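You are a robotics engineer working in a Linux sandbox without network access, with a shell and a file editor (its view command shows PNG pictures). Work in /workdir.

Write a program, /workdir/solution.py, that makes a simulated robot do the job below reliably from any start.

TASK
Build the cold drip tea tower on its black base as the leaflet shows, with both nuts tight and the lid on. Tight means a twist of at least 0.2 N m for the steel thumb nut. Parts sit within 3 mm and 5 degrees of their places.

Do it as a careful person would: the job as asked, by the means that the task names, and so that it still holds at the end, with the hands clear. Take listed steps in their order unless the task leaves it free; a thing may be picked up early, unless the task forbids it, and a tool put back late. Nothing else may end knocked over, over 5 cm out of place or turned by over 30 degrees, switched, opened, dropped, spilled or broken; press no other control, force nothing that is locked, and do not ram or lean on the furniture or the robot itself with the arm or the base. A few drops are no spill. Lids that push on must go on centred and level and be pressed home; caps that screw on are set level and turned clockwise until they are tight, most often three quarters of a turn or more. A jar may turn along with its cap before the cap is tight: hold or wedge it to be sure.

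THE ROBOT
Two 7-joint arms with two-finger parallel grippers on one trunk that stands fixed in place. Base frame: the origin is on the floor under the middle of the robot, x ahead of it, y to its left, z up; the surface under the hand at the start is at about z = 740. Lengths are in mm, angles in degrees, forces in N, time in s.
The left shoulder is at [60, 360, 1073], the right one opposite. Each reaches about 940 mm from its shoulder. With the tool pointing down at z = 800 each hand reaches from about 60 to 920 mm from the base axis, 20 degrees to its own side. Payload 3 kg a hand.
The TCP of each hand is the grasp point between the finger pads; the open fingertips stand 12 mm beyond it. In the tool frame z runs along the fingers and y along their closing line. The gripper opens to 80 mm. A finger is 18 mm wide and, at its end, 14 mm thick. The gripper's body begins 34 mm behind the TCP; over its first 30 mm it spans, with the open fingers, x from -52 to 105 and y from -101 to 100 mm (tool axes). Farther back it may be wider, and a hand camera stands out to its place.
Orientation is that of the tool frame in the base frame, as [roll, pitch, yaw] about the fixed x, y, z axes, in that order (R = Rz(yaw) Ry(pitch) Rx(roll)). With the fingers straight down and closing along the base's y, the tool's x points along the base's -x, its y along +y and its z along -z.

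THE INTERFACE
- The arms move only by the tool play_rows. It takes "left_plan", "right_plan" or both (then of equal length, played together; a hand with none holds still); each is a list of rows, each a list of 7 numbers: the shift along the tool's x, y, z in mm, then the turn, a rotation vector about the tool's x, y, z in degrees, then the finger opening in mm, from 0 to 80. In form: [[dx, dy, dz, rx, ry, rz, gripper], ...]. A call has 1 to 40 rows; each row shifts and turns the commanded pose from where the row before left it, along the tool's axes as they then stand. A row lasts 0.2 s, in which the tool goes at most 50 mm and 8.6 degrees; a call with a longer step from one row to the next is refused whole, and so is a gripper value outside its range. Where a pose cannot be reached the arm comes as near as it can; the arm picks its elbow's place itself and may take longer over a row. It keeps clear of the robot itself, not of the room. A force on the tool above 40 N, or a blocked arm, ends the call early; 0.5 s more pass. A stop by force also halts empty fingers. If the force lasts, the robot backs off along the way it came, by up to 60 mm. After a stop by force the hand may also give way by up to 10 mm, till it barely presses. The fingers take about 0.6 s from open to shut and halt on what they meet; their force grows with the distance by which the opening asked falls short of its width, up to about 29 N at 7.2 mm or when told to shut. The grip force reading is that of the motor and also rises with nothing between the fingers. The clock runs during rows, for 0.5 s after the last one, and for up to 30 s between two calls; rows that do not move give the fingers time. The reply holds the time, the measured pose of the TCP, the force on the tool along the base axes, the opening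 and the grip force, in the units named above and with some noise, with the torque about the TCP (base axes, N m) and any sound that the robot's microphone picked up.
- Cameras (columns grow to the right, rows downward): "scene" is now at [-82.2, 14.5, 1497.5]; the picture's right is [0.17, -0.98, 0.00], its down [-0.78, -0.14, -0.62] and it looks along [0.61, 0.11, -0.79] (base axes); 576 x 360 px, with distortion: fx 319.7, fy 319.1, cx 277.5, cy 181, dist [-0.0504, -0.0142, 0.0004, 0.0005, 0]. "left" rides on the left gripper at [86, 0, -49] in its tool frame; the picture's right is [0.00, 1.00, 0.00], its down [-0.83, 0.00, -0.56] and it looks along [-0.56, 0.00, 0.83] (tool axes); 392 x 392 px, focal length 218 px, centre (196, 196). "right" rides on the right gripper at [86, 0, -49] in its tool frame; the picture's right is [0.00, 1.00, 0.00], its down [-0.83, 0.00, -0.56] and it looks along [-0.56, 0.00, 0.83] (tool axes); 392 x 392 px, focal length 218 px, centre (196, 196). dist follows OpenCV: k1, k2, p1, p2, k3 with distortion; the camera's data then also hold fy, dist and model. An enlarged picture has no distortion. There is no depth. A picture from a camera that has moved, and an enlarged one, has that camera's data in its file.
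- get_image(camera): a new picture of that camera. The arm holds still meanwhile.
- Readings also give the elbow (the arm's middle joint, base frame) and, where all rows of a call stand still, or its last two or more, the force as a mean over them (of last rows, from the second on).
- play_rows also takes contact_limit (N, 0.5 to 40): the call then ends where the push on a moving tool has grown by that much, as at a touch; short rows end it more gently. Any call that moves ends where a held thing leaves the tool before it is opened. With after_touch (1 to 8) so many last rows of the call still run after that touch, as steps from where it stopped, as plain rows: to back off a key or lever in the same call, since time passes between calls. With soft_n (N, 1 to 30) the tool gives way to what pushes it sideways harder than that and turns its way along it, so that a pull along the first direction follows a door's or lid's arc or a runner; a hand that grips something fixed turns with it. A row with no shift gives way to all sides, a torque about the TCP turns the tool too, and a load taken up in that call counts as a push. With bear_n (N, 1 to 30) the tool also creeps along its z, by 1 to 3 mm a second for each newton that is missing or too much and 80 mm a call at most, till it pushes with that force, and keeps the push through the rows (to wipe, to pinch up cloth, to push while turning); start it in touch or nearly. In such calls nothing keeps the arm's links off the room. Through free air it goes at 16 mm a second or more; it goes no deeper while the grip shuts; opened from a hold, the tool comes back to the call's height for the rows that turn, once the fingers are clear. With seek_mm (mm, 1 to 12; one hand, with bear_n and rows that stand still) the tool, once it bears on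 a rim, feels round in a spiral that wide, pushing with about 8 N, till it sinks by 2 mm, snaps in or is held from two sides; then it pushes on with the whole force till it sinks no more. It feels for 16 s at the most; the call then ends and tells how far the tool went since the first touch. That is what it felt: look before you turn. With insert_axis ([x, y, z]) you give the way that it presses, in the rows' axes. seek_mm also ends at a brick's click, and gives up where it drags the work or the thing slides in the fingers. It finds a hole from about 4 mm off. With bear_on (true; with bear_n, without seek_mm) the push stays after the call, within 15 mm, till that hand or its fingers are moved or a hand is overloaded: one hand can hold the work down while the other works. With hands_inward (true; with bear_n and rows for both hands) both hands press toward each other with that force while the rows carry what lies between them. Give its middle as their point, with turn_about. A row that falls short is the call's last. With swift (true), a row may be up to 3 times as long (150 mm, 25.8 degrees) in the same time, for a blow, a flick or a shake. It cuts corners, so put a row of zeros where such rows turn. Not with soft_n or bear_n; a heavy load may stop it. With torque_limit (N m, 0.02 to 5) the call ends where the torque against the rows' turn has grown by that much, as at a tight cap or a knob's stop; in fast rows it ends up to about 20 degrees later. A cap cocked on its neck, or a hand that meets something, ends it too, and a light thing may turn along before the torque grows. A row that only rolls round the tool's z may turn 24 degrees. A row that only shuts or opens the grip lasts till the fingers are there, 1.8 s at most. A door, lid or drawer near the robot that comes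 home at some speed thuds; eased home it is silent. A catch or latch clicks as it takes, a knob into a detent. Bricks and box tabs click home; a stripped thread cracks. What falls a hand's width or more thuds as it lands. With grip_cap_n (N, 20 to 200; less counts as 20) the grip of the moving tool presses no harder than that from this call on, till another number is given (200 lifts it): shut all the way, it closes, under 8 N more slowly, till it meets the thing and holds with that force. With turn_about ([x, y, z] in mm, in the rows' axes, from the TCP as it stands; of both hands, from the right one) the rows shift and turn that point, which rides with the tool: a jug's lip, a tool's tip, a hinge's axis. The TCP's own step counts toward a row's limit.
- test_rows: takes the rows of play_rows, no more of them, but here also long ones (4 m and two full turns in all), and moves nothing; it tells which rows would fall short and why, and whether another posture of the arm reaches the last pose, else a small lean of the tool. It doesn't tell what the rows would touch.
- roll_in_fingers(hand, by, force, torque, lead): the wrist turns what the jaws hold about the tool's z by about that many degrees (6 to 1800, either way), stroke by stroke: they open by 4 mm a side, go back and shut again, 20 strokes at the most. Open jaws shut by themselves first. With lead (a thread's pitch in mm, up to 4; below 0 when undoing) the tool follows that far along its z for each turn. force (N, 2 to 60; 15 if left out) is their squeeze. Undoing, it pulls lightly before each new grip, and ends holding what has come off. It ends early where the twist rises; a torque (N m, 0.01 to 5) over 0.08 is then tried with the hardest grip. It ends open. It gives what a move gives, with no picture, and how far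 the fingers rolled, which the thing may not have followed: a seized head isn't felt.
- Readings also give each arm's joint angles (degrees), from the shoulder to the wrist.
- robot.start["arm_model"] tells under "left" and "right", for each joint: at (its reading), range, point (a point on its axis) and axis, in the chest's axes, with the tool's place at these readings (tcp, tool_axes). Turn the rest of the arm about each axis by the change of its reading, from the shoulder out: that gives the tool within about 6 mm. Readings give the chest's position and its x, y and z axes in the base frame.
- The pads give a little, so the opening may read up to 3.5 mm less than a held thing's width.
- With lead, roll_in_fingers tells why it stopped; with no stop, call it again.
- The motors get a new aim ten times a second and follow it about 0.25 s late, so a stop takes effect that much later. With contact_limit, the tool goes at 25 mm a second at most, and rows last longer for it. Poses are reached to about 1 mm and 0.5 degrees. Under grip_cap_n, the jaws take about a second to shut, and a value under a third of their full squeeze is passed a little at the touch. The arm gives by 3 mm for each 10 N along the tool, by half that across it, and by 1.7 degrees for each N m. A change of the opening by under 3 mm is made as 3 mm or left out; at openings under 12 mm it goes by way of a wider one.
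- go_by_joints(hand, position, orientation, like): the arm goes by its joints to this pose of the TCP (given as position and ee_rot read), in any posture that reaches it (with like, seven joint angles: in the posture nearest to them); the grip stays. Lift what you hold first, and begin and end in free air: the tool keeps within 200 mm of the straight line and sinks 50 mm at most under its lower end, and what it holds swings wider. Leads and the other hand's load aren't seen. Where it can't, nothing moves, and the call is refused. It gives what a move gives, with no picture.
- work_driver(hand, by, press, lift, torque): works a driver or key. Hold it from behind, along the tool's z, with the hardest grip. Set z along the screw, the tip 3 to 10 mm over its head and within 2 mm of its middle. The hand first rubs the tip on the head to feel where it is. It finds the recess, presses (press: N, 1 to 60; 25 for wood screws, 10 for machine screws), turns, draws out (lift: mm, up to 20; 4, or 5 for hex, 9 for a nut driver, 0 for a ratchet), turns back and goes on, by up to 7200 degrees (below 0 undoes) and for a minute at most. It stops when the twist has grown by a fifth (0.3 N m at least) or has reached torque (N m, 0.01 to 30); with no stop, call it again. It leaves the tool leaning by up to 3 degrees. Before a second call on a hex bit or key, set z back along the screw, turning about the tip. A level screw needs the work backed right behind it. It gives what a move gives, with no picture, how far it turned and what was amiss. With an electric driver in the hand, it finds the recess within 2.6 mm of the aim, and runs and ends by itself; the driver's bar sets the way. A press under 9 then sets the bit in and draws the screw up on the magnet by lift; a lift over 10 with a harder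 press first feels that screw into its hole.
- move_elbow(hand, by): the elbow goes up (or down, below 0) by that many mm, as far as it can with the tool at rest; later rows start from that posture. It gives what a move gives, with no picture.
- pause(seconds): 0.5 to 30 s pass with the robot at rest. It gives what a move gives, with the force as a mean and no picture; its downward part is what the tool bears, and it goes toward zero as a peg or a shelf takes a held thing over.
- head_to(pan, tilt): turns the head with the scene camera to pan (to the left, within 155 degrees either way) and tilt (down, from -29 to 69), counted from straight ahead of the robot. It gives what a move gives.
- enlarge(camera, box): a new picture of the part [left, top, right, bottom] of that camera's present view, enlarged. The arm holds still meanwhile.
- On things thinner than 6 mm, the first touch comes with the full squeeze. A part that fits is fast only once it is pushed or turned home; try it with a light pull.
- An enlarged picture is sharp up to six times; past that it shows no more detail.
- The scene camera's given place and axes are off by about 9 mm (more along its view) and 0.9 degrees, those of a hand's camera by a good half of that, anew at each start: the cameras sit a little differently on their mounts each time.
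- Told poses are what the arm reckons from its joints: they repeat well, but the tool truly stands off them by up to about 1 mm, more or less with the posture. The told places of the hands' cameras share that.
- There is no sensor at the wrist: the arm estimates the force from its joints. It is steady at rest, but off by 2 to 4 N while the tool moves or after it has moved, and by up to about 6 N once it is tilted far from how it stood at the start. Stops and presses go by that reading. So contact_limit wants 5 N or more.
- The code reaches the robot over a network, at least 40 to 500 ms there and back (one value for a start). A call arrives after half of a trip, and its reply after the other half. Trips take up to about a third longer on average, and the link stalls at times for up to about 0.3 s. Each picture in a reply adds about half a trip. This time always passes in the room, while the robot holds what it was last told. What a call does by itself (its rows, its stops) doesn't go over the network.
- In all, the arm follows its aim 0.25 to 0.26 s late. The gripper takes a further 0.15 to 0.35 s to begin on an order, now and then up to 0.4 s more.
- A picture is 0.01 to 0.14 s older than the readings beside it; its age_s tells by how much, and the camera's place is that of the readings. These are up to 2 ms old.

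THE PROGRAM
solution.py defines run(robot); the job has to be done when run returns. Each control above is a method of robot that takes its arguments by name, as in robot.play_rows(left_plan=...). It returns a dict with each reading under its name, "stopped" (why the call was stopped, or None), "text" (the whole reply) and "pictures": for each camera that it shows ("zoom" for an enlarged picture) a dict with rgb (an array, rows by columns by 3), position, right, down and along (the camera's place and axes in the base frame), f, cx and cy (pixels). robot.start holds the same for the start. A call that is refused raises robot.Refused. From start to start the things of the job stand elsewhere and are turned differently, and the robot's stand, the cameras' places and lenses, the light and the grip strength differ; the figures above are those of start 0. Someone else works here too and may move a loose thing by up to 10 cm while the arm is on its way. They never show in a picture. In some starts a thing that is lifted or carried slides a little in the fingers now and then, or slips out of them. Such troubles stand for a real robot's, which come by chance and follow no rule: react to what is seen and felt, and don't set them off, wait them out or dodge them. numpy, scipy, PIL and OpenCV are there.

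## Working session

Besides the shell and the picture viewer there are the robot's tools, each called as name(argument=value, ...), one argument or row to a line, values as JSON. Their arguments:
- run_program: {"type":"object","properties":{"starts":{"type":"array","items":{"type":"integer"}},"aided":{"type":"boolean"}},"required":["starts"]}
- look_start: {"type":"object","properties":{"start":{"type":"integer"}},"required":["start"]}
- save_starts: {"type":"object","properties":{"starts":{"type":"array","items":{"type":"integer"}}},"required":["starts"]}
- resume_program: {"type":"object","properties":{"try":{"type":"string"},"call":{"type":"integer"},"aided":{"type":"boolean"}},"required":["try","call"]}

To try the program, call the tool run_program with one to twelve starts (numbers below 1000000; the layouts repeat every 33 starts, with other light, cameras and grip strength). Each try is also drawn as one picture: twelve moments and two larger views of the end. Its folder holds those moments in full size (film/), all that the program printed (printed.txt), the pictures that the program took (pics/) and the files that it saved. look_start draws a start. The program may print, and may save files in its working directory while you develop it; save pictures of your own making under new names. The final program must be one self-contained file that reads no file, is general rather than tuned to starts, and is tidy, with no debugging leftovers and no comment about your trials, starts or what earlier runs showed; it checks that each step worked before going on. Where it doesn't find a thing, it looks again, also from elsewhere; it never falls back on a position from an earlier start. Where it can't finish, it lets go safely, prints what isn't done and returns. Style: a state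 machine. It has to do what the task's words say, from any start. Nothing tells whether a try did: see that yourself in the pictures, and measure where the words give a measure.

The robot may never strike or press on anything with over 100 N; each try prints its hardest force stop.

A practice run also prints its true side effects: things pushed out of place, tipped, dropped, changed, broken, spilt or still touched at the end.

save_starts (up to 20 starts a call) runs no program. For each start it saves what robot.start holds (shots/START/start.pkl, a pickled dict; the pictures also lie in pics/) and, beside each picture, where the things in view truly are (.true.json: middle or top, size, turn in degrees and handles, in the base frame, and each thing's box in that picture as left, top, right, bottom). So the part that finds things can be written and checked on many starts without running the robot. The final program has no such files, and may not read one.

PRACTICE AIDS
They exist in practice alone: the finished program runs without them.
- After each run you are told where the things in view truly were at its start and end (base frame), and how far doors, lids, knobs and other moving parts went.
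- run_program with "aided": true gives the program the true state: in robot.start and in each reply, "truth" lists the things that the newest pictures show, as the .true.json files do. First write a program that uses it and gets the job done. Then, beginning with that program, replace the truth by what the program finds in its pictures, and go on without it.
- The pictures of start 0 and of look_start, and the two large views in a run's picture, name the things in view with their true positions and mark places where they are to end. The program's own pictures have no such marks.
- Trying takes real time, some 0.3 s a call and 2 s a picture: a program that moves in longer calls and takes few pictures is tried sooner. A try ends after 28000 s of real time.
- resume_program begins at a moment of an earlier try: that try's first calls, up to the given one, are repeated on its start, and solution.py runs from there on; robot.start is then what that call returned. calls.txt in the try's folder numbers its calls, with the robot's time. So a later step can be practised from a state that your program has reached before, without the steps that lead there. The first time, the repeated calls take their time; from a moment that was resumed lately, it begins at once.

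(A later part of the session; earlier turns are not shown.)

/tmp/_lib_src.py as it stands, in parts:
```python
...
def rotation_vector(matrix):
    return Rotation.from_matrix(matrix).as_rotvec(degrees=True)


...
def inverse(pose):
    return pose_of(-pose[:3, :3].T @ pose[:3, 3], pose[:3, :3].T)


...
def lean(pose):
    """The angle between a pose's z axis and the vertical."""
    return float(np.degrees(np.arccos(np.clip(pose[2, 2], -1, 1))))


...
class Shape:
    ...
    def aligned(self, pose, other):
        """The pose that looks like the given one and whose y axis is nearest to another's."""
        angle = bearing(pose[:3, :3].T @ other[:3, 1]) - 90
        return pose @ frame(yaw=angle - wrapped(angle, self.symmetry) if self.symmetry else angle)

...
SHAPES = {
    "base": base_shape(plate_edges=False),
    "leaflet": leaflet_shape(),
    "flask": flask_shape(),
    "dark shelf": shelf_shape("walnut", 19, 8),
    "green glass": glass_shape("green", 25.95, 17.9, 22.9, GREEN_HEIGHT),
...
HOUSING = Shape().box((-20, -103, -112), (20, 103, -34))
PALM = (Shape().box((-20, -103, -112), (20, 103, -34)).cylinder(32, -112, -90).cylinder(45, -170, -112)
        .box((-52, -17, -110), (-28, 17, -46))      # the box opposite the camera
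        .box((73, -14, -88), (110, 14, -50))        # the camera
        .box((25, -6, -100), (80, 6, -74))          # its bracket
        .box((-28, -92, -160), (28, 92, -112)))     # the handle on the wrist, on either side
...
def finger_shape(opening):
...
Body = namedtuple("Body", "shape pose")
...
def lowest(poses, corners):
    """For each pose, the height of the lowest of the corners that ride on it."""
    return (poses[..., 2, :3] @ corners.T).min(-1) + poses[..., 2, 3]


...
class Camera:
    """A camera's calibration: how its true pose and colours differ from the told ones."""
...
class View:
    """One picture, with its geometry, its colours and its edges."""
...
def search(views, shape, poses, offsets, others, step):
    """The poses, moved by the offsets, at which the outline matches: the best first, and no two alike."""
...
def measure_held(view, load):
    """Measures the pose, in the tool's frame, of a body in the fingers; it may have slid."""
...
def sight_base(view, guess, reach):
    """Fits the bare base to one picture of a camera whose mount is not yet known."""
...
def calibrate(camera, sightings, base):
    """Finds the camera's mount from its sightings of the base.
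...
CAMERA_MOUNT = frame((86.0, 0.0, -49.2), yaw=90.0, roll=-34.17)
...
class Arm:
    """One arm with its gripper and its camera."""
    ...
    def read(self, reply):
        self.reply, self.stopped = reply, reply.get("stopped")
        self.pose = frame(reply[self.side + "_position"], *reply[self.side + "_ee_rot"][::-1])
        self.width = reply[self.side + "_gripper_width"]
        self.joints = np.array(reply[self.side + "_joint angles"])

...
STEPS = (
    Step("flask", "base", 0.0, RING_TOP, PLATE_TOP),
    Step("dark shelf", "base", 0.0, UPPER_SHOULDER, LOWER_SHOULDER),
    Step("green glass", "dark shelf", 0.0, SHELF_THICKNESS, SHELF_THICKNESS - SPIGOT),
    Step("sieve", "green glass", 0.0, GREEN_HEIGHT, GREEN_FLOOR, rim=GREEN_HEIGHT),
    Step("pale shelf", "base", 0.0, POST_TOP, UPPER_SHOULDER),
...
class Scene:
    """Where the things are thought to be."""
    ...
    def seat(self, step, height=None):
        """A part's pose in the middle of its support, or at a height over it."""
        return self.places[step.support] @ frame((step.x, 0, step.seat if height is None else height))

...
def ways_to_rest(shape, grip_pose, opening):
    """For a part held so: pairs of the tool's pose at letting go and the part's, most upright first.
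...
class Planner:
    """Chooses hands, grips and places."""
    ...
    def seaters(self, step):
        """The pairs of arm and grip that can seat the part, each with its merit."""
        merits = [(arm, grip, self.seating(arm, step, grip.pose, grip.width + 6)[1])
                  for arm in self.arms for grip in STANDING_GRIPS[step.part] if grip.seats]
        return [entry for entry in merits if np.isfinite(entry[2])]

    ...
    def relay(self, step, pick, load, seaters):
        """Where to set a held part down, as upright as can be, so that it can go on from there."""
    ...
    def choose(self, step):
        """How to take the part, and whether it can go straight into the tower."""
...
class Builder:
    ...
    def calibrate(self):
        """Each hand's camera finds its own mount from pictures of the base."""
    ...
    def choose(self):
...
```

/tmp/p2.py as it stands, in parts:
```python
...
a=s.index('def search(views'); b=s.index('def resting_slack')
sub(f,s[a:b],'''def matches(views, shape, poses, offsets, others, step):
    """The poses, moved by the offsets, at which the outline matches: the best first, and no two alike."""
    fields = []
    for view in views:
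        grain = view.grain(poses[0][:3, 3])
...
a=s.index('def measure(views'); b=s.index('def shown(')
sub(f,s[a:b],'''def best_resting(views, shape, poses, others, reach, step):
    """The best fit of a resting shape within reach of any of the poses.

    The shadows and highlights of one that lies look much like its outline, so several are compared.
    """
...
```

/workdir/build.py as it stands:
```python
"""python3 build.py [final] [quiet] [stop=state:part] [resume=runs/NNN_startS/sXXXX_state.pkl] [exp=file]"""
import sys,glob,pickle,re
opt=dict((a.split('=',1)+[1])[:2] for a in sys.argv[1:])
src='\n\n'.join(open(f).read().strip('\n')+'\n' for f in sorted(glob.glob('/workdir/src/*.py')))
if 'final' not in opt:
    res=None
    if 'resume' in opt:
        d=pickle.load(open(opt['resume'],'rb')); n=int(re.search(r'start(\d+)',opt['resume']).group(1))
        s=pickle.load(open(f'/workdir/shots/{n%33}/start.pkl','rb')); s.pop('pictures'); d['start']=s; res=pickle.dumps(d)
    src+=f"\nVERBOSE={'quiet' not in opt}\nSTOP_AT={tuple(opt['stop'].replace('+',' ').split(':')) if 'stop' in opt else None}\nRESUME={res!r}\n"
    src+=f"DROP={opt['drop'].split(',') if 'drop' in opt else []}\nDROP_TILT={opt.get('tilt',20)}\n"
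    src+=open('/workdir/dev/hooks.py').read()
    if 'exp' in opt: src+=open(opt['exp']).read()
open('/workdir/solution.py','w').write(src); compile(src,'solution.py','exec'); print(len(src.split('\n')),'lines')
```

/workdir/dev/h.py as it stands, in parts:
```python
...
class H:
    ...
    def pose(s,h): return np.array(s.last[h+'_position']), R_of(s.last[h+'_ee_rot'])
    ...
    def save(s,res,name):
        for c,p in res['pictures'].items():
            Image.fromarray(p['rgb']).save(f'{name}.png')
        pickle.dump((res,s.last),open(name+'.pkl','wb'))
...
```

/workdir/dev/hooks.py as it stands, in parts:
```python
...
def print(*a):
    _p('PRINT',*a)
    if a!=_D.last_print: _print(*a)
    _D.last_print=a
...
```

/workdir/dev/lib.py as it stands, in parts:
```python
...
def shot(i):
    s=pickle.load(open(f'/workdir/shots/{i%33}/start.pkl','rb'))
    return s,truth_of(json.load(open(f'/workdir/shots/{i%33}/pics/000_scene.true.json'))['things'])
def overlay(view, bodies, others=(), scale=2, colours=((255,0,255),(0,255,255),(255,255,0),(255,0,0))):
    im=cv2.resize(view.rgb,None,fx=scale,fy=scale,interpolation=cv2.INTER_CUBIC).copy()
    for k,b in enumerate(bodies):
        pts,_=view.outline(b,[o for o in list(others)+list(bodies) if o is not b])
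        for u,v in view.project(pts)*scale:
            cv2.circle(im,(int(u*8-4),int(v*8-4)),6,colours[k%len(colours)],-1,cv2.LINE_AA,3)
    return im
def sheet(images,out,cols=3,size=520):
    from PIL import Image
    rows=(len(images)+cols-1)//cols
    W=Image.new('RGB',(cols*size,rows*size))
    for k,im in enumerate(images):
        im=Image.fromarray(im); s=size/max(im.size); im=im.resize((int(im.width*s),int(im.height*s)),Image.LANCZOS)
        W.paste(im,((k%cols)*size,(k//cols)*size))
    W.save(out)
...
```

View /workdir/v/a.png

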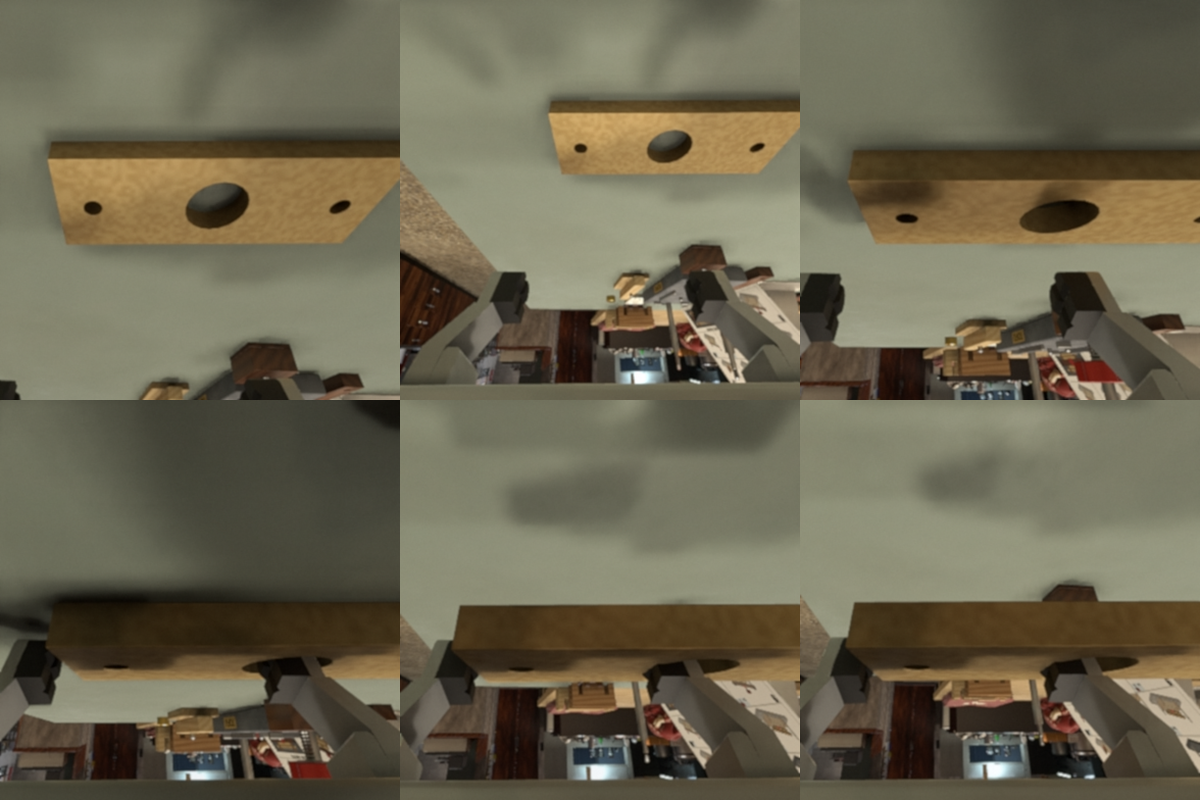

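```bash
cd /workdir && export OMP_NUM_THREADS=1 && cat > dev/replay.py <<'EOF'
"views and camera calibration from the pics/ of a try made with the final build"
exec(open('/workdir/dev/lib.py').read())
from PIL import Image
def picture(f):
    f=f[:-5] if f.endswith('.json') else f
    d=json.load(open(f+'.json')); d['rgb']=np.array(Image.open(f+'.png').convert('RGB')); return d
def view_of(f,cam,width=80):
    v=View(picture(f),cam); v.tool=v.nominal@inverse(CAMERA_MOUNT)
    v.riders=[Body(s,inverse(CAMERA_MOUNT)) for s in (HOUSING,finger_shape(round(width)))]; return v
def cameras(run,base):
    files=sorted(glob.glob(f'/workdir/runs/{run}/pics/*.json')); cams={}; side=None
    for f in files:
        k=os.path.basename(f)[:-5].split('_')
        if int(k[0])<3 or k[1]=='scene': continue
        if k[1] in('left','right'):
            if k[1] in cams: continue
            side=k[1]; cams[side]=Camera(); S=[]; n=0; continue
        if side and n<6:
            n+=1; v=view_of(f,cams[side]); fit,s=sight_base(v,base,25.0)
            if fit.quality>0.6: S.append(s); base,miss=calibrate(cams[side],S,base)
        elif len(cams)==2: break
    return cams,base
EOF
cat > dev/t74.py <<'EOF'
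exec(open('/workdir/dev/replay.py').read())
s,T=shot(157)
cams,base=cameras('042_start157',T['base']); print({k:(c.mount[:3,3],rotation_vector(c.mount[:3,:3])) for k,c in cams.items()},base[:3,3])
class R: start=s
arms=[Arm(R,'left'),Arm(R,'right')]; sc=Scene(); sc.places=dict(T); sc.table=cv2.convexHull(np.float32([[200,-300],[1100,-300],[1100,500],[200,500]]))
for st in STEPS[:4]: sc.places[st.part]=sc.seat(st); sc.built.append(st.part)
pl=Planner(sc,arms); st=STEPS[4]; pick,direct=pl.choose(st); print(pick.arm.side,pick.grip.width,pick.pose[:3,3],180-lean(pick.pose),direct)
sh=SHAPES[st.part]; v=view_of('/workdir/runs/042_start157/pics/376_zoom',cams['right'])
load=Body(sh,inverse(v.tool)@sh.aligned(T[st.part],v.tool)); del sc.places[st.part]
print('prior',load.pose[:3,3],len(ways_to_rest(sh,inverse(load.pose),80)))
ims=[]
for n in (381,385,390,394,398,422):
    v=view_of(f'/workdir/runs/042_start157/pics/{n}_zoom',cams['right'],67); fit=measure_held(v,load)
    d=fit.pose@inverse(load.pose); load=Body(sh,fit.pose); ways=ways_to_rest(sh,inverse(load.pose),80)
    tool=inverse(load.pose)
    print(n,round(fit.quality,2),load.pose[:3,3],rotation_vector(d[:3,:3]),'ways',len(ways),'fingers',lowest(tool,finger_shape(80).corners),'palm',lowest(tool,PALM.corners))
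    ims.append(overlay(v,[Body(sh,v.tool@fit.pose)]))
sheet(ims,'/workdir/v/a.png',3,400)
r=pl.relay(st,pick,load,pl.seaters(st)); print(r and r.pose[:3,3])
EOF
python3 dev/t74.py
```

```text
{'left': (array([-3.62,  5.93,  8.47]), array([0.28, 0.16, 0.27])), 'right': (array([ -4.15,  -3.01, -16.16]), array([-0.21,  0.37,  0.12]))} [612.73 126.56 740.  ]
right 69.98980025315217 [860.91 -64.88 757.  ] 22.0 False
prior [ 7.97 48.02 14.25] 1
381 0.76 [ 6.48 49.13 13.42] [-0.11  0.15 -0.27] ways 1 fingers 0.36946428741249804 palm 19.84123126967647
385 0.76 [ 6.13 49.28 13.64] [ 0.17 -0.18  0.03] ways 1 fingers 0.19993331534151793 palm 20.13949914567259
390 0.79 [ 6.11 49.33 13.65] [ 0.02 -0.05 -0.03] ways 1 fingers 0.16038544514873188 palm 20.220149009802345
394 0.75 [ 6.12 49.38 13.59] [-0.04 -0.06 -0.07] ways 1 fingers 0.1276834768368822 palm 20.297910473908175
398 0.78 [ 6.25 49.37 13.63] [ 0.02  0.02 -0.08] ways 1 fingers 0.1250926800132799 palm 20.286662650481922
422 0.79 [ 6.31 49.25 13.47] [-0.28 -0.13 -0.26] ways 1 fingers 0.3059459456952496 palm 20.609920523472027
[525. -70. 740.]
```

```bash
cd /workdir && export OMP_NUM_THREADS=1 && python3 build.py "stop=choose:first+nut"
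```

```text
2505 lines
```

run_program(
  starts=[157],
)

```text
start 157: the program ran to its end; ended at 862 s after 464 calls; force stops 0; side effects: none; picture: runs/044_start157/film.png
truly, at the start (base frame, mm): tea tower base middle [612.0, 127.0, 852.0], turned 4.0 degrees; amber tea flask middle [772.0, 167.0, 773.0], turned 37.0 degrees; green leaf glass middle [898.0, 244.0, 778.0], turned 0.0 degrees; blue water glass middle [401.0, 217.0, 786.0], turned -64.0 degrees; dark lower shelf middle [527.0, -87.0, 747.0], turned 6.0 degrees; pale upper shelf middle [857.0, -18.0, 747.0], turned 97.0 degrees; leaf sieve middle [367.0, 20.0, 769.0], turned 175.0 degrees; wooden tower lid middle [739.0, -35.0, 756.0], turned 157.0 degrees; steel thumb nut middle [593.0, 265.0, 748.0], turned 40.0 degrees; steel thumb nut middle [512.0, 239.0, 748.0], turned 146.0 degrees; tea tower leaflet middle [744.0, 443.0, 873.0], turned -8.0 degrees
truly, at the end (base frame, mm): tea tower base middle [612.0, 127.0, 852.0], turned 4.0 degrees; amber tea flask middle [612.0, 128.0, 797.0], turned -156.0 degrees; green leaf glass middle [612.0, 129.0, 874.0], turned 35.0 degrees; blue water glass middle [401.0, 217.0, 786.0], turned -64.0 degrees; dark lower shelf middle [611.0, 128.0, 851.0], turned 4.0 degrees; pale upper shelf middle [855.0, -17.0, 747.0], turned 98.0 degrees; leaf sieve middle [613.0, 129.0, 892.0], turned 170.0 degrees; wooden tower lid middle [739.0, -35.0, 756.0], turned 157.0 degrees; steel thumb nut middle [593.0, 265.0, 748.0], turned 40.0 degrees; steel thumb nut middle [512.0, 239.0, 748.0], turned 146.0 degrees
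lift, flask: the part has left the fingers
choose, sieve: neither hand can get at the part
set_down, pale shelf: there is no free spot for the part
abandon, pale shelf: there is no free spot for the part
Not done; these are not in the tower: pale shelf, first nut, second nut, blue glass, lid.
calls 464 pics 126 t 862 cpu 172
```

```bash
cd /workdir && grep -v -e go_by_joints -e ' rows' -e route runs/044_start157/log.txt | cut -c1-230 | grep -n -e calibrate -e held -e PRINT -e choose | head -70; grep -v -e go_by_joints -e route runs/044_start157/log.txt | sed -n '/STATE choose pale/,/STATE recover/p' | cut -c1-230 | head -40
```

```text
3:[  15.4 c11] STATE calibrate flask cpu 1 pics 1
4:[  23.1 c17]   calibrate 1 [605.32 134.22 740.  ] yaw 4.05 lean 0.00 miss 0.26 [-0.02 -1.59  2.36] [0.15 0.28 0.19]
5:[  27.9 c20]   calibrate 2 [612.25 126.67 740.  ] yaw 3.94 lean 0.00 miss 0.32 [-3.3   6.31  7.49] [0.17 0.13 0.23]
6:[  30.6 c22]   calibrate 3 [611.81 126.68 740.  ] yaw 3.78 lean 0.00 miss 0.40 [-3.26  6.19  7.97] [0.18 0.1  0.31]
7:[  34.6 c25]   calibrate 4 [611.67 126.61 740.  ] yaw 3.78 lean 0.00 miss 0.33 [-3.32  6.05  8.05] [0.19 0.12 0.31]
8:[  38.5 c28]   calibrate 5 [611.66 126.6  740.  ] yaw 3.77 lean 0.00 miss 0.34 [-3.34  6.08  8.04] [0.23 0.13 0.3 ]
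9:[  41.7 c30]   calibrate 6 [611.62 126.51 740.  ] yaw 3.78 lean 0.00 miss 0.38 [-3.5   6.09  8.16] [0.25 0.15 0.29]
11:[  53.9 c39]   calibrate 1 [618.87 138.75 740.  ] yaw 2.75 lean 0.00 miss 0.39 [  0.12   7.3  -10.64] [-0.26  0.35  0.24]
13:[  58.8 c42]   calibrate 2 [611.26 125.27 740.  ] yaw 3.11 lean 0.00 miss 0.46 [ -4.15  -4.17 -14.91] [-0.11  0.22  0.29]
14:[  61.7 c44]   calibrate 3 [610.3  125.34 740.  ] yaw 3.57 lean 0.00 miss 0.50 [ -4.35  -4.46 -13.6 ] [-0.11  0.28  0.18]
15:[  66.1 c47]   calibrate 4 [610.48 125.02 740.  ] yaw 3.60 lean 0.00 miss 0.48 [ -4.38  -4.69 -13.25] [-0.11  0.32  0.2 ]
17:[  70.4 c50]   calibrate 5 [610.21 125.6  740.  ] yaw 3.76 lean 0.00 miss 0.50 [ -4.24  -4.84 -13.56] [-0.14  0.42  0.11]
19:[  73.8 c52]   calibrate 6 [610.38 125.49 740.  ] yaw 3.81 lean 0.00 miss 0.50 [ -4.42  -4.79 -13.67] [-0.18  0.42  0.09]
31:[  88.7 c66] STATE choose flask cpu 32 pics 23
32:[  88.7 c66]   choose flask left RELAY w 56 tilt 22 gap 27 ease 36 [770.24 166.07 786.67] part lean 0
43:[ 147.9 c82] PRINT lift, flask: the part has left the fingers
49:[ 196.6 c126] STATE choose flask cpu 67 pics 43
50:[ 196.6 c126]   choose flask left RELAY w 56 tilt 18 gap 11 ease 15 [845.43 174.06 771.6 ] part lean 90
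64:[ 265.3 c143]   held flask q 0.76 foot [-27.94   0.23   3.82] moved [-0.18  0.23  0.38] turn [-0.01 -0.06 -0.11] 
65:[ 283.6 c147]   held flask q 0.77 foot [-27.98   0.24   3.84] moved [-0.03  0.01  0.01] turn [-0.   -0.04 -0.04] 
67:[ 305.1 c153] STATE choose flask cpu 92 pics 49
68:[ 305.1 c153]   choose flask left RELAY w 56 tilt 38 gap 15 ease 50 [448.68  29.3  767.9 ] part lean 90
80:[ 348.6 c171]   held flask q 0.68 foot [30.82  0.23 26.48] moved [-1.49  0.23  0.86] turn [-0.08  0.1   0.22] 
81:[ 359.8 c175]   held flask q 0.68 foot [30.97  0.21 26.44] moved [ 0.16 -0.02 -0.04] turn [ 0.03  0.16 -0.11] 
83:[ 373.0 c180] STATE choose flask cpu 110 pics 55
84:[ 373.0 c180]   choose flask right direct w 56 tilt 0 gap 48 ease 40 [ 700. -140.  788.] part lean 0
92:[ 403.1 c198] STATE choose flask cpu 119 pics 59
93:[ 403.1 c198]   choose flask right direct w 56 tilt 0 gap 38 ease 49 [645.83 -70.7  788.31] part lean 0
105:[ 439.2 c213]   held flask q 0.59 foot [ 3.36 -0.47 48.15] moved [ 3.22 -0.47  0.43] turn [ 0.62 -0.19  0.  ] 
109:[ 453.4 c218]   held flask q 0.73 foot [ 3.71 -0.12 47.85] moved [ 0.35  0.35 -0.3 ] turn [-0.29 -0.03  0.01] 
122:[ 469.0 c227] STATE choose dark shelf cpu 125 pics 67
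123:[ 469.0 c227]   choose dark shelf right direct w 12 tilt 0 gap 48 ease 45 [ 528.1  -110.73  754.26] part lean 0
136:[ 495.2 c244]   held dark shelf q 0.85 foot [ 0.48 24.19 14.67] moved [ 0.83  1.32 -0.12] turn [ 0.28  0.15 -0.11] 
140:[ 500.9 c247]   held dark shelf q 0.76 foot [ 0.5  24.14 14.57] moved [ 0.02 -0.04 -0.1 ] turn [ 0.22 -0.03  0.07] 
152:[ 522.1 c257] STATE choose green glass cpu 128 pics 75
153:[ 522.1 c257]   choose green glass left RELAY w 52 tilt 45 gap 38 ease 34 [898.13 242.8  809.79] part lean 0
165:[ 563.8 c278]   held green glass q 0.99 foot [-49.05   0.38  49.65] moved [0.02 0.38 0.08] turn [-0.09  0.1  -0.19] 
166:[ 571.8 c282]   held green glass q 0.97 foot [-48.97   0.51  49.74] moved [0.08 0.13 0.09] turn [-0.05  0.1  -0.12] 
168:[ 585.1 c287] STATE choose green glass cpu 142 pics 81
169:[ 585.1 c287]   choose green glass left direct w 52 tilt 0 gap 60 ease 55 [595. -70. 804.] part lean 0
181:[ 614.5 c304]   held green glass q 0.85 foot [-0.78  0.24 65.  ] moved [-0.41  0.24  0.  ] turn [-0.04 -0.31 -0.  ] 
185:[ 622.6 c307]   held green glass q 0.91 foot [-1.22  0.71 64.89] moved [-0.44  0.47 -0.11] turn [-0.32 -0.31 -0.01] 
198:[ 638.5 c316] STATE choose sieve cpu 150 pics 89
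199:[ 638.5 c316]   choose sieve right direct w 14 tilt 0 gap 60 ease 35 [366.1   19.79 797.11] part lean 0
211:[ 676.9 c339]   held sieve q 0.72 foot [ 4.35 -0.01 56.35] moved [ 3.77 -0.01  0.11] turn [0.16 0.44 0.  ] 
215:[ 682.4 c342]   held sieve q 0.83 foot [ 4.21 -0.12 56.68] moved [-0.14 -0.11  0.33] turn [0.13 0.11 0.  ] 
221:[ 689.5 c348]   held sieve q 0.83 foot [ 4.04  0.12 56.49] moved [-0.17  0.25 -0.19] turn [-0.25 -0.26  0.  ] 
223:[ 691.3 c350]   held sieve q 0.79 foot [ 3.98  0.14 56.59] moved [-0.07  0.01  0.1 ] turn [-0.02 -0.08 -0.  ] 
229:[ 698.8 c356]   held sieve q 0.83 foot [ 1.9   0.59 56.43] moved [-2.07  0.45 -0.16] turn [-0.48 -2.25  0.  ] 
231:[ 700.6 c358]   held sieve q 0.85 foot [ 1.81  0.58 56.49] moved [-0.09 -0.01  0.05] turn [-0.   -0.13  0.  ] 
244:[ 720.2 c369] STATE choose sieve cpu 156 pics 101
245:[ 720.2 c369] PRINT choose, sieve: neither hand can get at the part
253:[ 727.2 c375] STATE choose sieve cpu 160 pics 104
254:[ 727.2 c375]   choose sieve right direct w 14 tilt 0 gap 1 ease 48 [607.55 128.8  925.32] part lean 0
262:[ 748.4 c389]   held sieve q 0.63 foot [ 1.38  0.2  60.81] moved [ 1.49  0.2  -1.09] turn [ 0.01  0.44 -0.  ] 
273:[ 757.6 c397] STATE choose pale shelf cpu 162 pics 111
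274:[ 757.6 c397]   choose pale shelf right RELAY w 70 tilt 22 gap 10 ease 14 [859.28 -66.13 757.01] part lean 0
286:[ 782.2 c413]   held pale shelf q 0.52 foot [ 7.36 47.01 24.68] moved [2.29 0.   8.72] turn [-0.04 13.92 -0.14] 
287:[ 783.5 c414] PRINT set_down, pale shelf: there is no free spot for the part
290:[ 786.1 c417]   held pale shelf q 0.52 foot [ 7.58 47.06 24.38] moved [ 0.22  0.05 -0.3 ] turn [-0.15 -0.1  -0.1 ] 
291:[ 787.4 c418] PRINT set_down, pale shelf: there is no free spot for the part
294:[ 790.1 c421]   held pale shelf q 0.51 foot [ 7.74 47.14 24.26] moved [ 0.17  0.08 -0.12] turn [-0.28  0.07 -0.25] 
295:[ 791.5 c422] PRINT set_down, pale shelf: there is no free spot for the part
298:[ 794.1 c425]   held pale shelf q 0.50 foot [ 7.76 47.19 24.23] moved [ 0.02  0.05 -0.02] turn [-0.19  0.01 -0.22] 
299:[ 795.5 c426] PRINT set_down, pale shelf: there is no free spot for the part
302:[ 798.1 c429]   held pale shelf q 0.52 foot [ 7.63 47.16 24.43] moved [-0.14 -0.02  0.2 ] turn [ 0.07 -0.03  0.  ] 
303:[ 799.5 c430] PRINT set_down, pale shelf: there is no free spot for the part
306:[ 802.2 c433]   held pale shelf q 0.52 foot [ 7.49 47.13 24.55] moved [-0.14 -0.03  0.12] turn [ 0.1  -0.01  0.08] 
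307:[ 803.5 c434] PRINT set_down, pale shelf: there is no free spot for the part
310:[ 806.2 c437]   held pale shelf q 0.51 foot [ 7.41 47.1  24.6 ] moved [-0.07 -0.03  0.04] turn [ 0.09 -0.02  0.09] 
[ 757.6 c397] STATE choose pale shelf cpu 162 pics 111
[ 757.6 c397]   choose pale shelf right RELAY w 70 tilt 22 gap 10 ease 14 [859.28 -66.13 757.01] part lean 0
[ 757.6 c397] STATE approach pale shelf cpu 163 pics 111
[ 761.9 c398]     rows1 r [611.9, 128.2, 999.3] [179.9, 0.5, -139.0] F [0.2, -0.6, -1.3] M [-0.03, 0.03, -0.18] w 79.6 j [40, 38, 2, 74, -1, 68, 1]  
[ 765.9 c401]   accept inspect pale shelf True q [0.95 0.95] col 0.95 [857.06 -18.46 740.57] yaw 97.45 lean 0.01 moved [1.6  0.78 0.55] 
[ 765.9 c402] STATE grasp pale shelf cpu 164 pics 113
[ 767.7 c403]     rows2 r [861.8, -65.6, 857.5] [179.9, 22.0, -172.9] F [-0.4, -0.8, -2.0] M [-0.12, -0.19, 0.06] w 79.6 j [21, 65, 0, 54, -8, 40, 19]  
[ 771.0 c404]     rows13 r [860.9, -65.5, 792.1] [179.9, 22.0, -172.9] F [-0.1, -0.2, 0.1] M [-0.22, -0.12, 0.17] w 79.6 j [21, 73, 0, 49, -8, 37, 19]  
[ 771.0 c404]   lower free 
[ 771.0 c405]   accept inspect pale shelf True q [0.87 0.87] col 0.80 [857.63 -18.53 740.61] yaw 97.60 lean 0.01 moved [ 0.57 -0.07  0.04] 
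[ 772.6 c406]     rows2 r [860.9, -65.8, 792.9] [179.9, 22.1, -172.4] F [0.3, -1.0, -0.5] M [0.0, -0.01, 0.0] w 79.6 j [21, 73, 0, 49, -8, 37, 18]  
[ 773.6 c407]     rows2 r [861.8, -65.7, 792.8] [179.9, 22.1, -172.4] F [1.0, -1.4, -0.5] M [0.04, -0.01, 0.07] w 79.6 j [21, 73, 0, 48, -8, 37, 18]  
[ 773.6 c407]   steer err [ 0.23  0.33 -0.2 ] [-0.1   0.09 -0.04]
[ 777.3 c408]     rows15 r [862.2, -65.0, 757.3] [179.9, 22.0, -172.4] F [-0.1, -0.5, -1.3] M [0.01, -0.17, 0.22] w 79.6 j [21, 80, 0, 41, -8, 38, 18]  
[ 777.3 c408]   lower free 
[ 777.3 c409]   accept confirm pale shelf True q [0.69] col 0.55 [857.2  -18.08 740.68] yaw 97.95 lean 0.01 moved [-0.43  0.45  0.07] 
[ 777.3 c409]   steer err [-0.31  0.11  0.37] [-0.09  0.    0.31]
[ 778.7 c410]     rows1 r [862.2, -65.1, 757.1] [179.9, 22.1, -172.4] F [0.1, -0.5, -1.2] M [0.01, -0.15, 0.21] w 70.8 j [21, 80, 0, 41, -8, 38, 18]  
[ 779.9 c411]     rows1 r [862.1, -65.1, 757.1] [179.9, 22.1, -172.3] F [0.0, -0.4, -1.1] M [-0.04, -0.15, 0.2] w 65.6 j [21, 80, 0, 41, -8, 38, 18]  
[ 779.9 c411] STATE lift pale shelf cpu 165 pics 115
[ 782.2 c412]     rows8 r [862.0, -65.4, 856.5] [180.0, 22.1, -172.3] F [0.7, -0.6, -1.4] M [-0.06, 0.0, 0.01] w 65.6 j [21, 65, 0, 54, -8, 40, 18]  
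[ 782.2 c412] STATE set_down pale shelf cpu 165 pics 115
[ 782.2 c413]   held pale shelf q 0.52 foot [ 7.36 47.01 24.68] moved [2.29 0.   8.72] turn [-0.04 13.92 -0.14] 
[ 783.5 c414]     rows1 r [862.0, -65.4, 856.5] [180.0, 22.1, -172.3] F [0.6, -0.6, -1.3] M [-0.1, -0.02, 0.01] w 65.6 j [21, 65, 0, 54, -8, 40, 18]  
[ 783.5 c414] PRINT set_down, pale shelf: there is no free spot for the part
[ 783.5 c414] STATE recover pale shelf cpu 165 pics 116
```

```bash
cd /workdir && export OMP_NUM_THREADS=1 && sed -n 1,200p runs/044_start157/log.txt | grep -e sight_base -e calibrate | cut -c1-200; ls runs/044_start157/o00*; ls runs/044_start157/pics | grep json | head -20 | tr '\n' ' '; cat > dev/t75.py <<'EOF'
"calibration stats from logs"
import glob,re,numpy as np,json
rows=[]
for f in sorted(glob.glob('/workdir/runs/0[2-4]*/log.txt')):
    L=[l for l in open(f) if '  calibrate ' in l]
    if len(L)<10: continue
    n=int(re.search(r'start(\d+)',f).group(1)); T=[t for t in json.load(open(f'/workdir/shots/{n%33}/pics/000_scene.true.json'))['things'] if 'base' in t['name']][0]['centre']
    P=[[float(x) for x in re.findall(r'-?\d+\.?\d*',l.split('calibrate')[1])] for l in L]
    ends=[p for p,q in zip(P,P[1:]+[[0]]) if q[0]<=p[0]]
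    for p in ends: rows.append((p[6],f.split('/')[3],p[0],np.round(np.array(p[1:3])-T[:2],1),p[7:10]))
rows.sort(key=lambda r:-r[0]); print(len(rows),np.percentile([r[0] for r in rows],[10,50,90,99]))
for r in rows[:14]: print(r)
print('mount sd',np.std([r[4] for r in rows],0),'max',np.abs([r[4] for r in rows]).max(0),'base err sd',np.std([r[3] for r in rows],0))
rows.sort(key=lambda r:-abs(r[3]).max())
for r in rows[:8]: print(r)
EOF
python3 dev/t75.py
```

```text
[  15.4 c11] STATE calibrate flask cpu 1 pics 1
[  23.1 c17]   calibrate 1 [605.32 134.22 740.  ] yaw 4.05 lean 0.00 miss 0.26 [-0.02 -1.59  2.36] [0.15 0.28 0.19]
[  27.9 c20]   calibrate 2 [612.25 126.67 740.  ] yaw 3.94 lean 0.00 miss 0.32 [-3.3   6.31  7.49] [0.17 0.13 0.23]
[  30.6 c22]   calibrate 3 [611.81 126.68 740.  ] yaw 3.78 lean 0.00 miss 0.40 [-3.26  6.19  7.97] [0.18 0.1  0.31]
[  34.6 c25]   calibrate 4 [611.67 126.61 740.  ] yaw 3.78 lean 0.00 miss 0.33 [-3.32  6.05  8.05] [0.19 0.12 0.31]
[  38.5 c28]   calibrate 5 [611.66 126.6  740.  ] yaw 3.77 lean 0.00 miss 0.34 [-3.34  6.08  8.04] [0.23 0.13 0.3 ]
[  41.7 c30]   calibrate 6 [611.62 126.51 740.  ] yaw 3.78 lean 0.00 miss 0.38 [-3.5   6.09  8.16] [0.25 0.15 0.29]
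[  53.9 c39]   sight_base q 0.65
[  53.9 c39]   calibrate 1 [618.87 138.75 740.  ] yaw 2.75 lean 0.00 miss 0.39 [  0.12   7.3  -10.64] [-0.26  0.35  0.24]
[  58.8 c42]   sight_base q 0.67
[  58.8 c42]   calibrate 2 [611.26 125.27 740.  ] yaw 3.11 lean 0.00 miss 0.46 [ -4.15  -4.17 -14.91] [-0.11  0.22  0.29]
[  61.7 c44]   calibrate 3 [610.3  125.34 740.  ] yaw 3.57 lean 0.00 miss 0.50 [ -4.35  -4.46 -13.6 ] [-0.11  0.28  0.18]
[  66.1 c47]   calibrate 4 [610.48 125.02 740.  ] yaw 3.60 lean 0.00 miss 0.48 [ -4.38  -4.69 -13.25] [-0.11  0.32  0.2 ]
[  70.4 c50]   sight_base q 0.72
[  70.4 c50]   calibrate 5 [610.21 125.6  740.  ] yaw 3.76 lean 0.00 miss 0.50 [ -4.24  -4.84 -13.56] [-0.14  0.42  0.11]
[  73.8 c52]   sight_base q 0.71
[  73.8 c52]   calibrate 6 [610.38 125.49 740.  ] yaw 3.81 lean 0.00 miss 0.50 [ -4.42  -4.79 -13.67] [-0.18  0.42  0.09]
runs/044_start157/o001_sight.jpg
runs/044_start157/o002_sight.jpg
runs/044_start157/o003_sight.jpg
runs/044_start157/o004_sight.jpg
runs/044_start157/o005_find_blue_glass.jpg
runs/044_start157/o006_find_green_glass.jpg
runs/044_start157/o007_find_flask.jpg
runs/044_start157/o008_find_pale_shelf.jpg
runs/044_start157/o009_find_dark_shelf.jpg
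000_left.json 000_right.json 000_scene.json 013_scene.json 019_left.json 020_zoom.json 024_zoom.json 026_zoom.json 030_zoom.json 033_zoom.json 036_zoom.json 046_right.json 047_zoom.json 051_zoom.json 053_zoom.json 057_zoom.json 061_zoom.json 063_zoom.json 068_zoom.json 069_zoom.json 158 [0.27   0.345  0.463  0.5572]
(0.63, '021_start60', 6.0, array([0. , 1.3]), [-5.48, -0.19, -7.03])
(0.58, '021_start60', 6.0, array([ 0.1, -0.2]), [3.4, -2.81, 10.68])
(0.54, '040_start140', 6.0, array([ 0.3, -0.4]), [-1.66, -2.28, 9.41])
(0.53, '040_start145', 6.0, array([0.3, 0.5]), [1.04, -1.18, -4.42])
(0.52, '039_start129', 6.0, array([-0.4,  0.1]), [3.56, 0.9, -2.07])
(0.52, '039_start134', 6.0, array([0.1, 0.2]), [1.32, 5.36, -6.54])
(0.52, '039_start136', 6.0, array([-0.5, -0.3]), [4.42, 1.97, -7.79])
(0.5, '020_start49', 6.0, array([-0.1, -0.7]), [0.97, 4.08, 13.63])
(0.5, '044_start157', 6.0, array([-1.6, -1.5]), [-4.42, -4.79, -13.67])
(0.49, '026_start95', 4.0, array([0.3, 0.2]), [-2.24, -2.14, 5.98])
(0.48, '033_start95', 5.0, array([0.1, 0. ]), [-2.54, -2.32, 5.89])
(0.48, '039_start139', 5.0, array([0.8, 0.3]), [0.89, 2.19, -5.21])
(0.47, '021_start64', 6.0, array([-0.5, -0. ]), [2.08, -0.46, -2.71])
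(0.47, '026_start81', 6.0, array([0.2, 0.3]), [0.29, -2.29, 8.82])
mount sd [3.2556938  3.12819512 5.86438294] max [ 9.13  7.48 16.19] base err sd [0.46843525 0.47100005]
(0.37, '021_start63', 6.0, array([2.2, 0.7]), [-0.65, 7.15, 7.95])
(0.5, '044_start157', 6.0, array([-1.6, -1.5]), [-4.42, -4.79, -13.67])
(0.46, '020_start56', 6.0, array([-0.2,  1.6]), [2.22, 1.25, -6.22])
(0.44, '026_start89', 6.0, array([1.1, 1.5]), [2.32, 7.48, 1.05])
(0.63, '021_start60', 6.0, array([0. , 1.3]), [-5.48, -0.19, -7.03])
(0.4, '021_start59', 6.0, array([0.1, 1.3]), [4.08, -6.13, -5.56])
(0.28, '035_start113', 6.0, array([1.2, 0.3]), [0.38, -1.26, 2.02])
(0.44, '036_start124', 6.0, array([1.1, 0.2]), [2.16, -3.39, -0.25])
```

```bash
cd /workdir && export OMP_NUM_THREADS=1 && python3 - <<'EOF'
from PIL import Image
W=Image.new('RGB',(1400,1400))
for k in range(4): W.paste(Image.open(f'runs/044_start157/o00{k+1}_sight.jpg').resize((700,700)),((k%2)*700,(k//2)*700))
W.save('v/a.png')
EOF
cat runs/044_start157/pics/047_zoom.json; echo; cat runs/044_start157/pics/046_right.json; echo; cat runs/044_start157/pics/019_left.json
```

```text
{"position": [443.8, -22.5, 1175.9], "right": [-0.6599, 0.7515, 0.0016], "down": [0.6224, 0.5453, 0.5615], "along": [0.421, 0.3714, -0.8275], "f": 415.4, "cx": 190.3, "cy": 184.6, "age_s": 0.024}
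{"position": [443.9, -22.5, 1175.7], "right": [-0.6598, 0.7516, 0.0016], "down": [0.6225, 0.5452, 0.5614], "along": [0.421, 0.3713, -0.8276], "f": 218.3, "cx": 196.0, "cy": 196.0, "age_s": 0.033}
{"position": [379.2, 211.4, 1179.9], "right": [0.4203, 0.9075, -0.0003], "down": [0.7502, -0.3471, 0.5629], "along": [0.5106, -0.2368, -0.8265], "f": 218.3, "cx": 196.0, "cy": 196.0, "age_s": 0.028}
```

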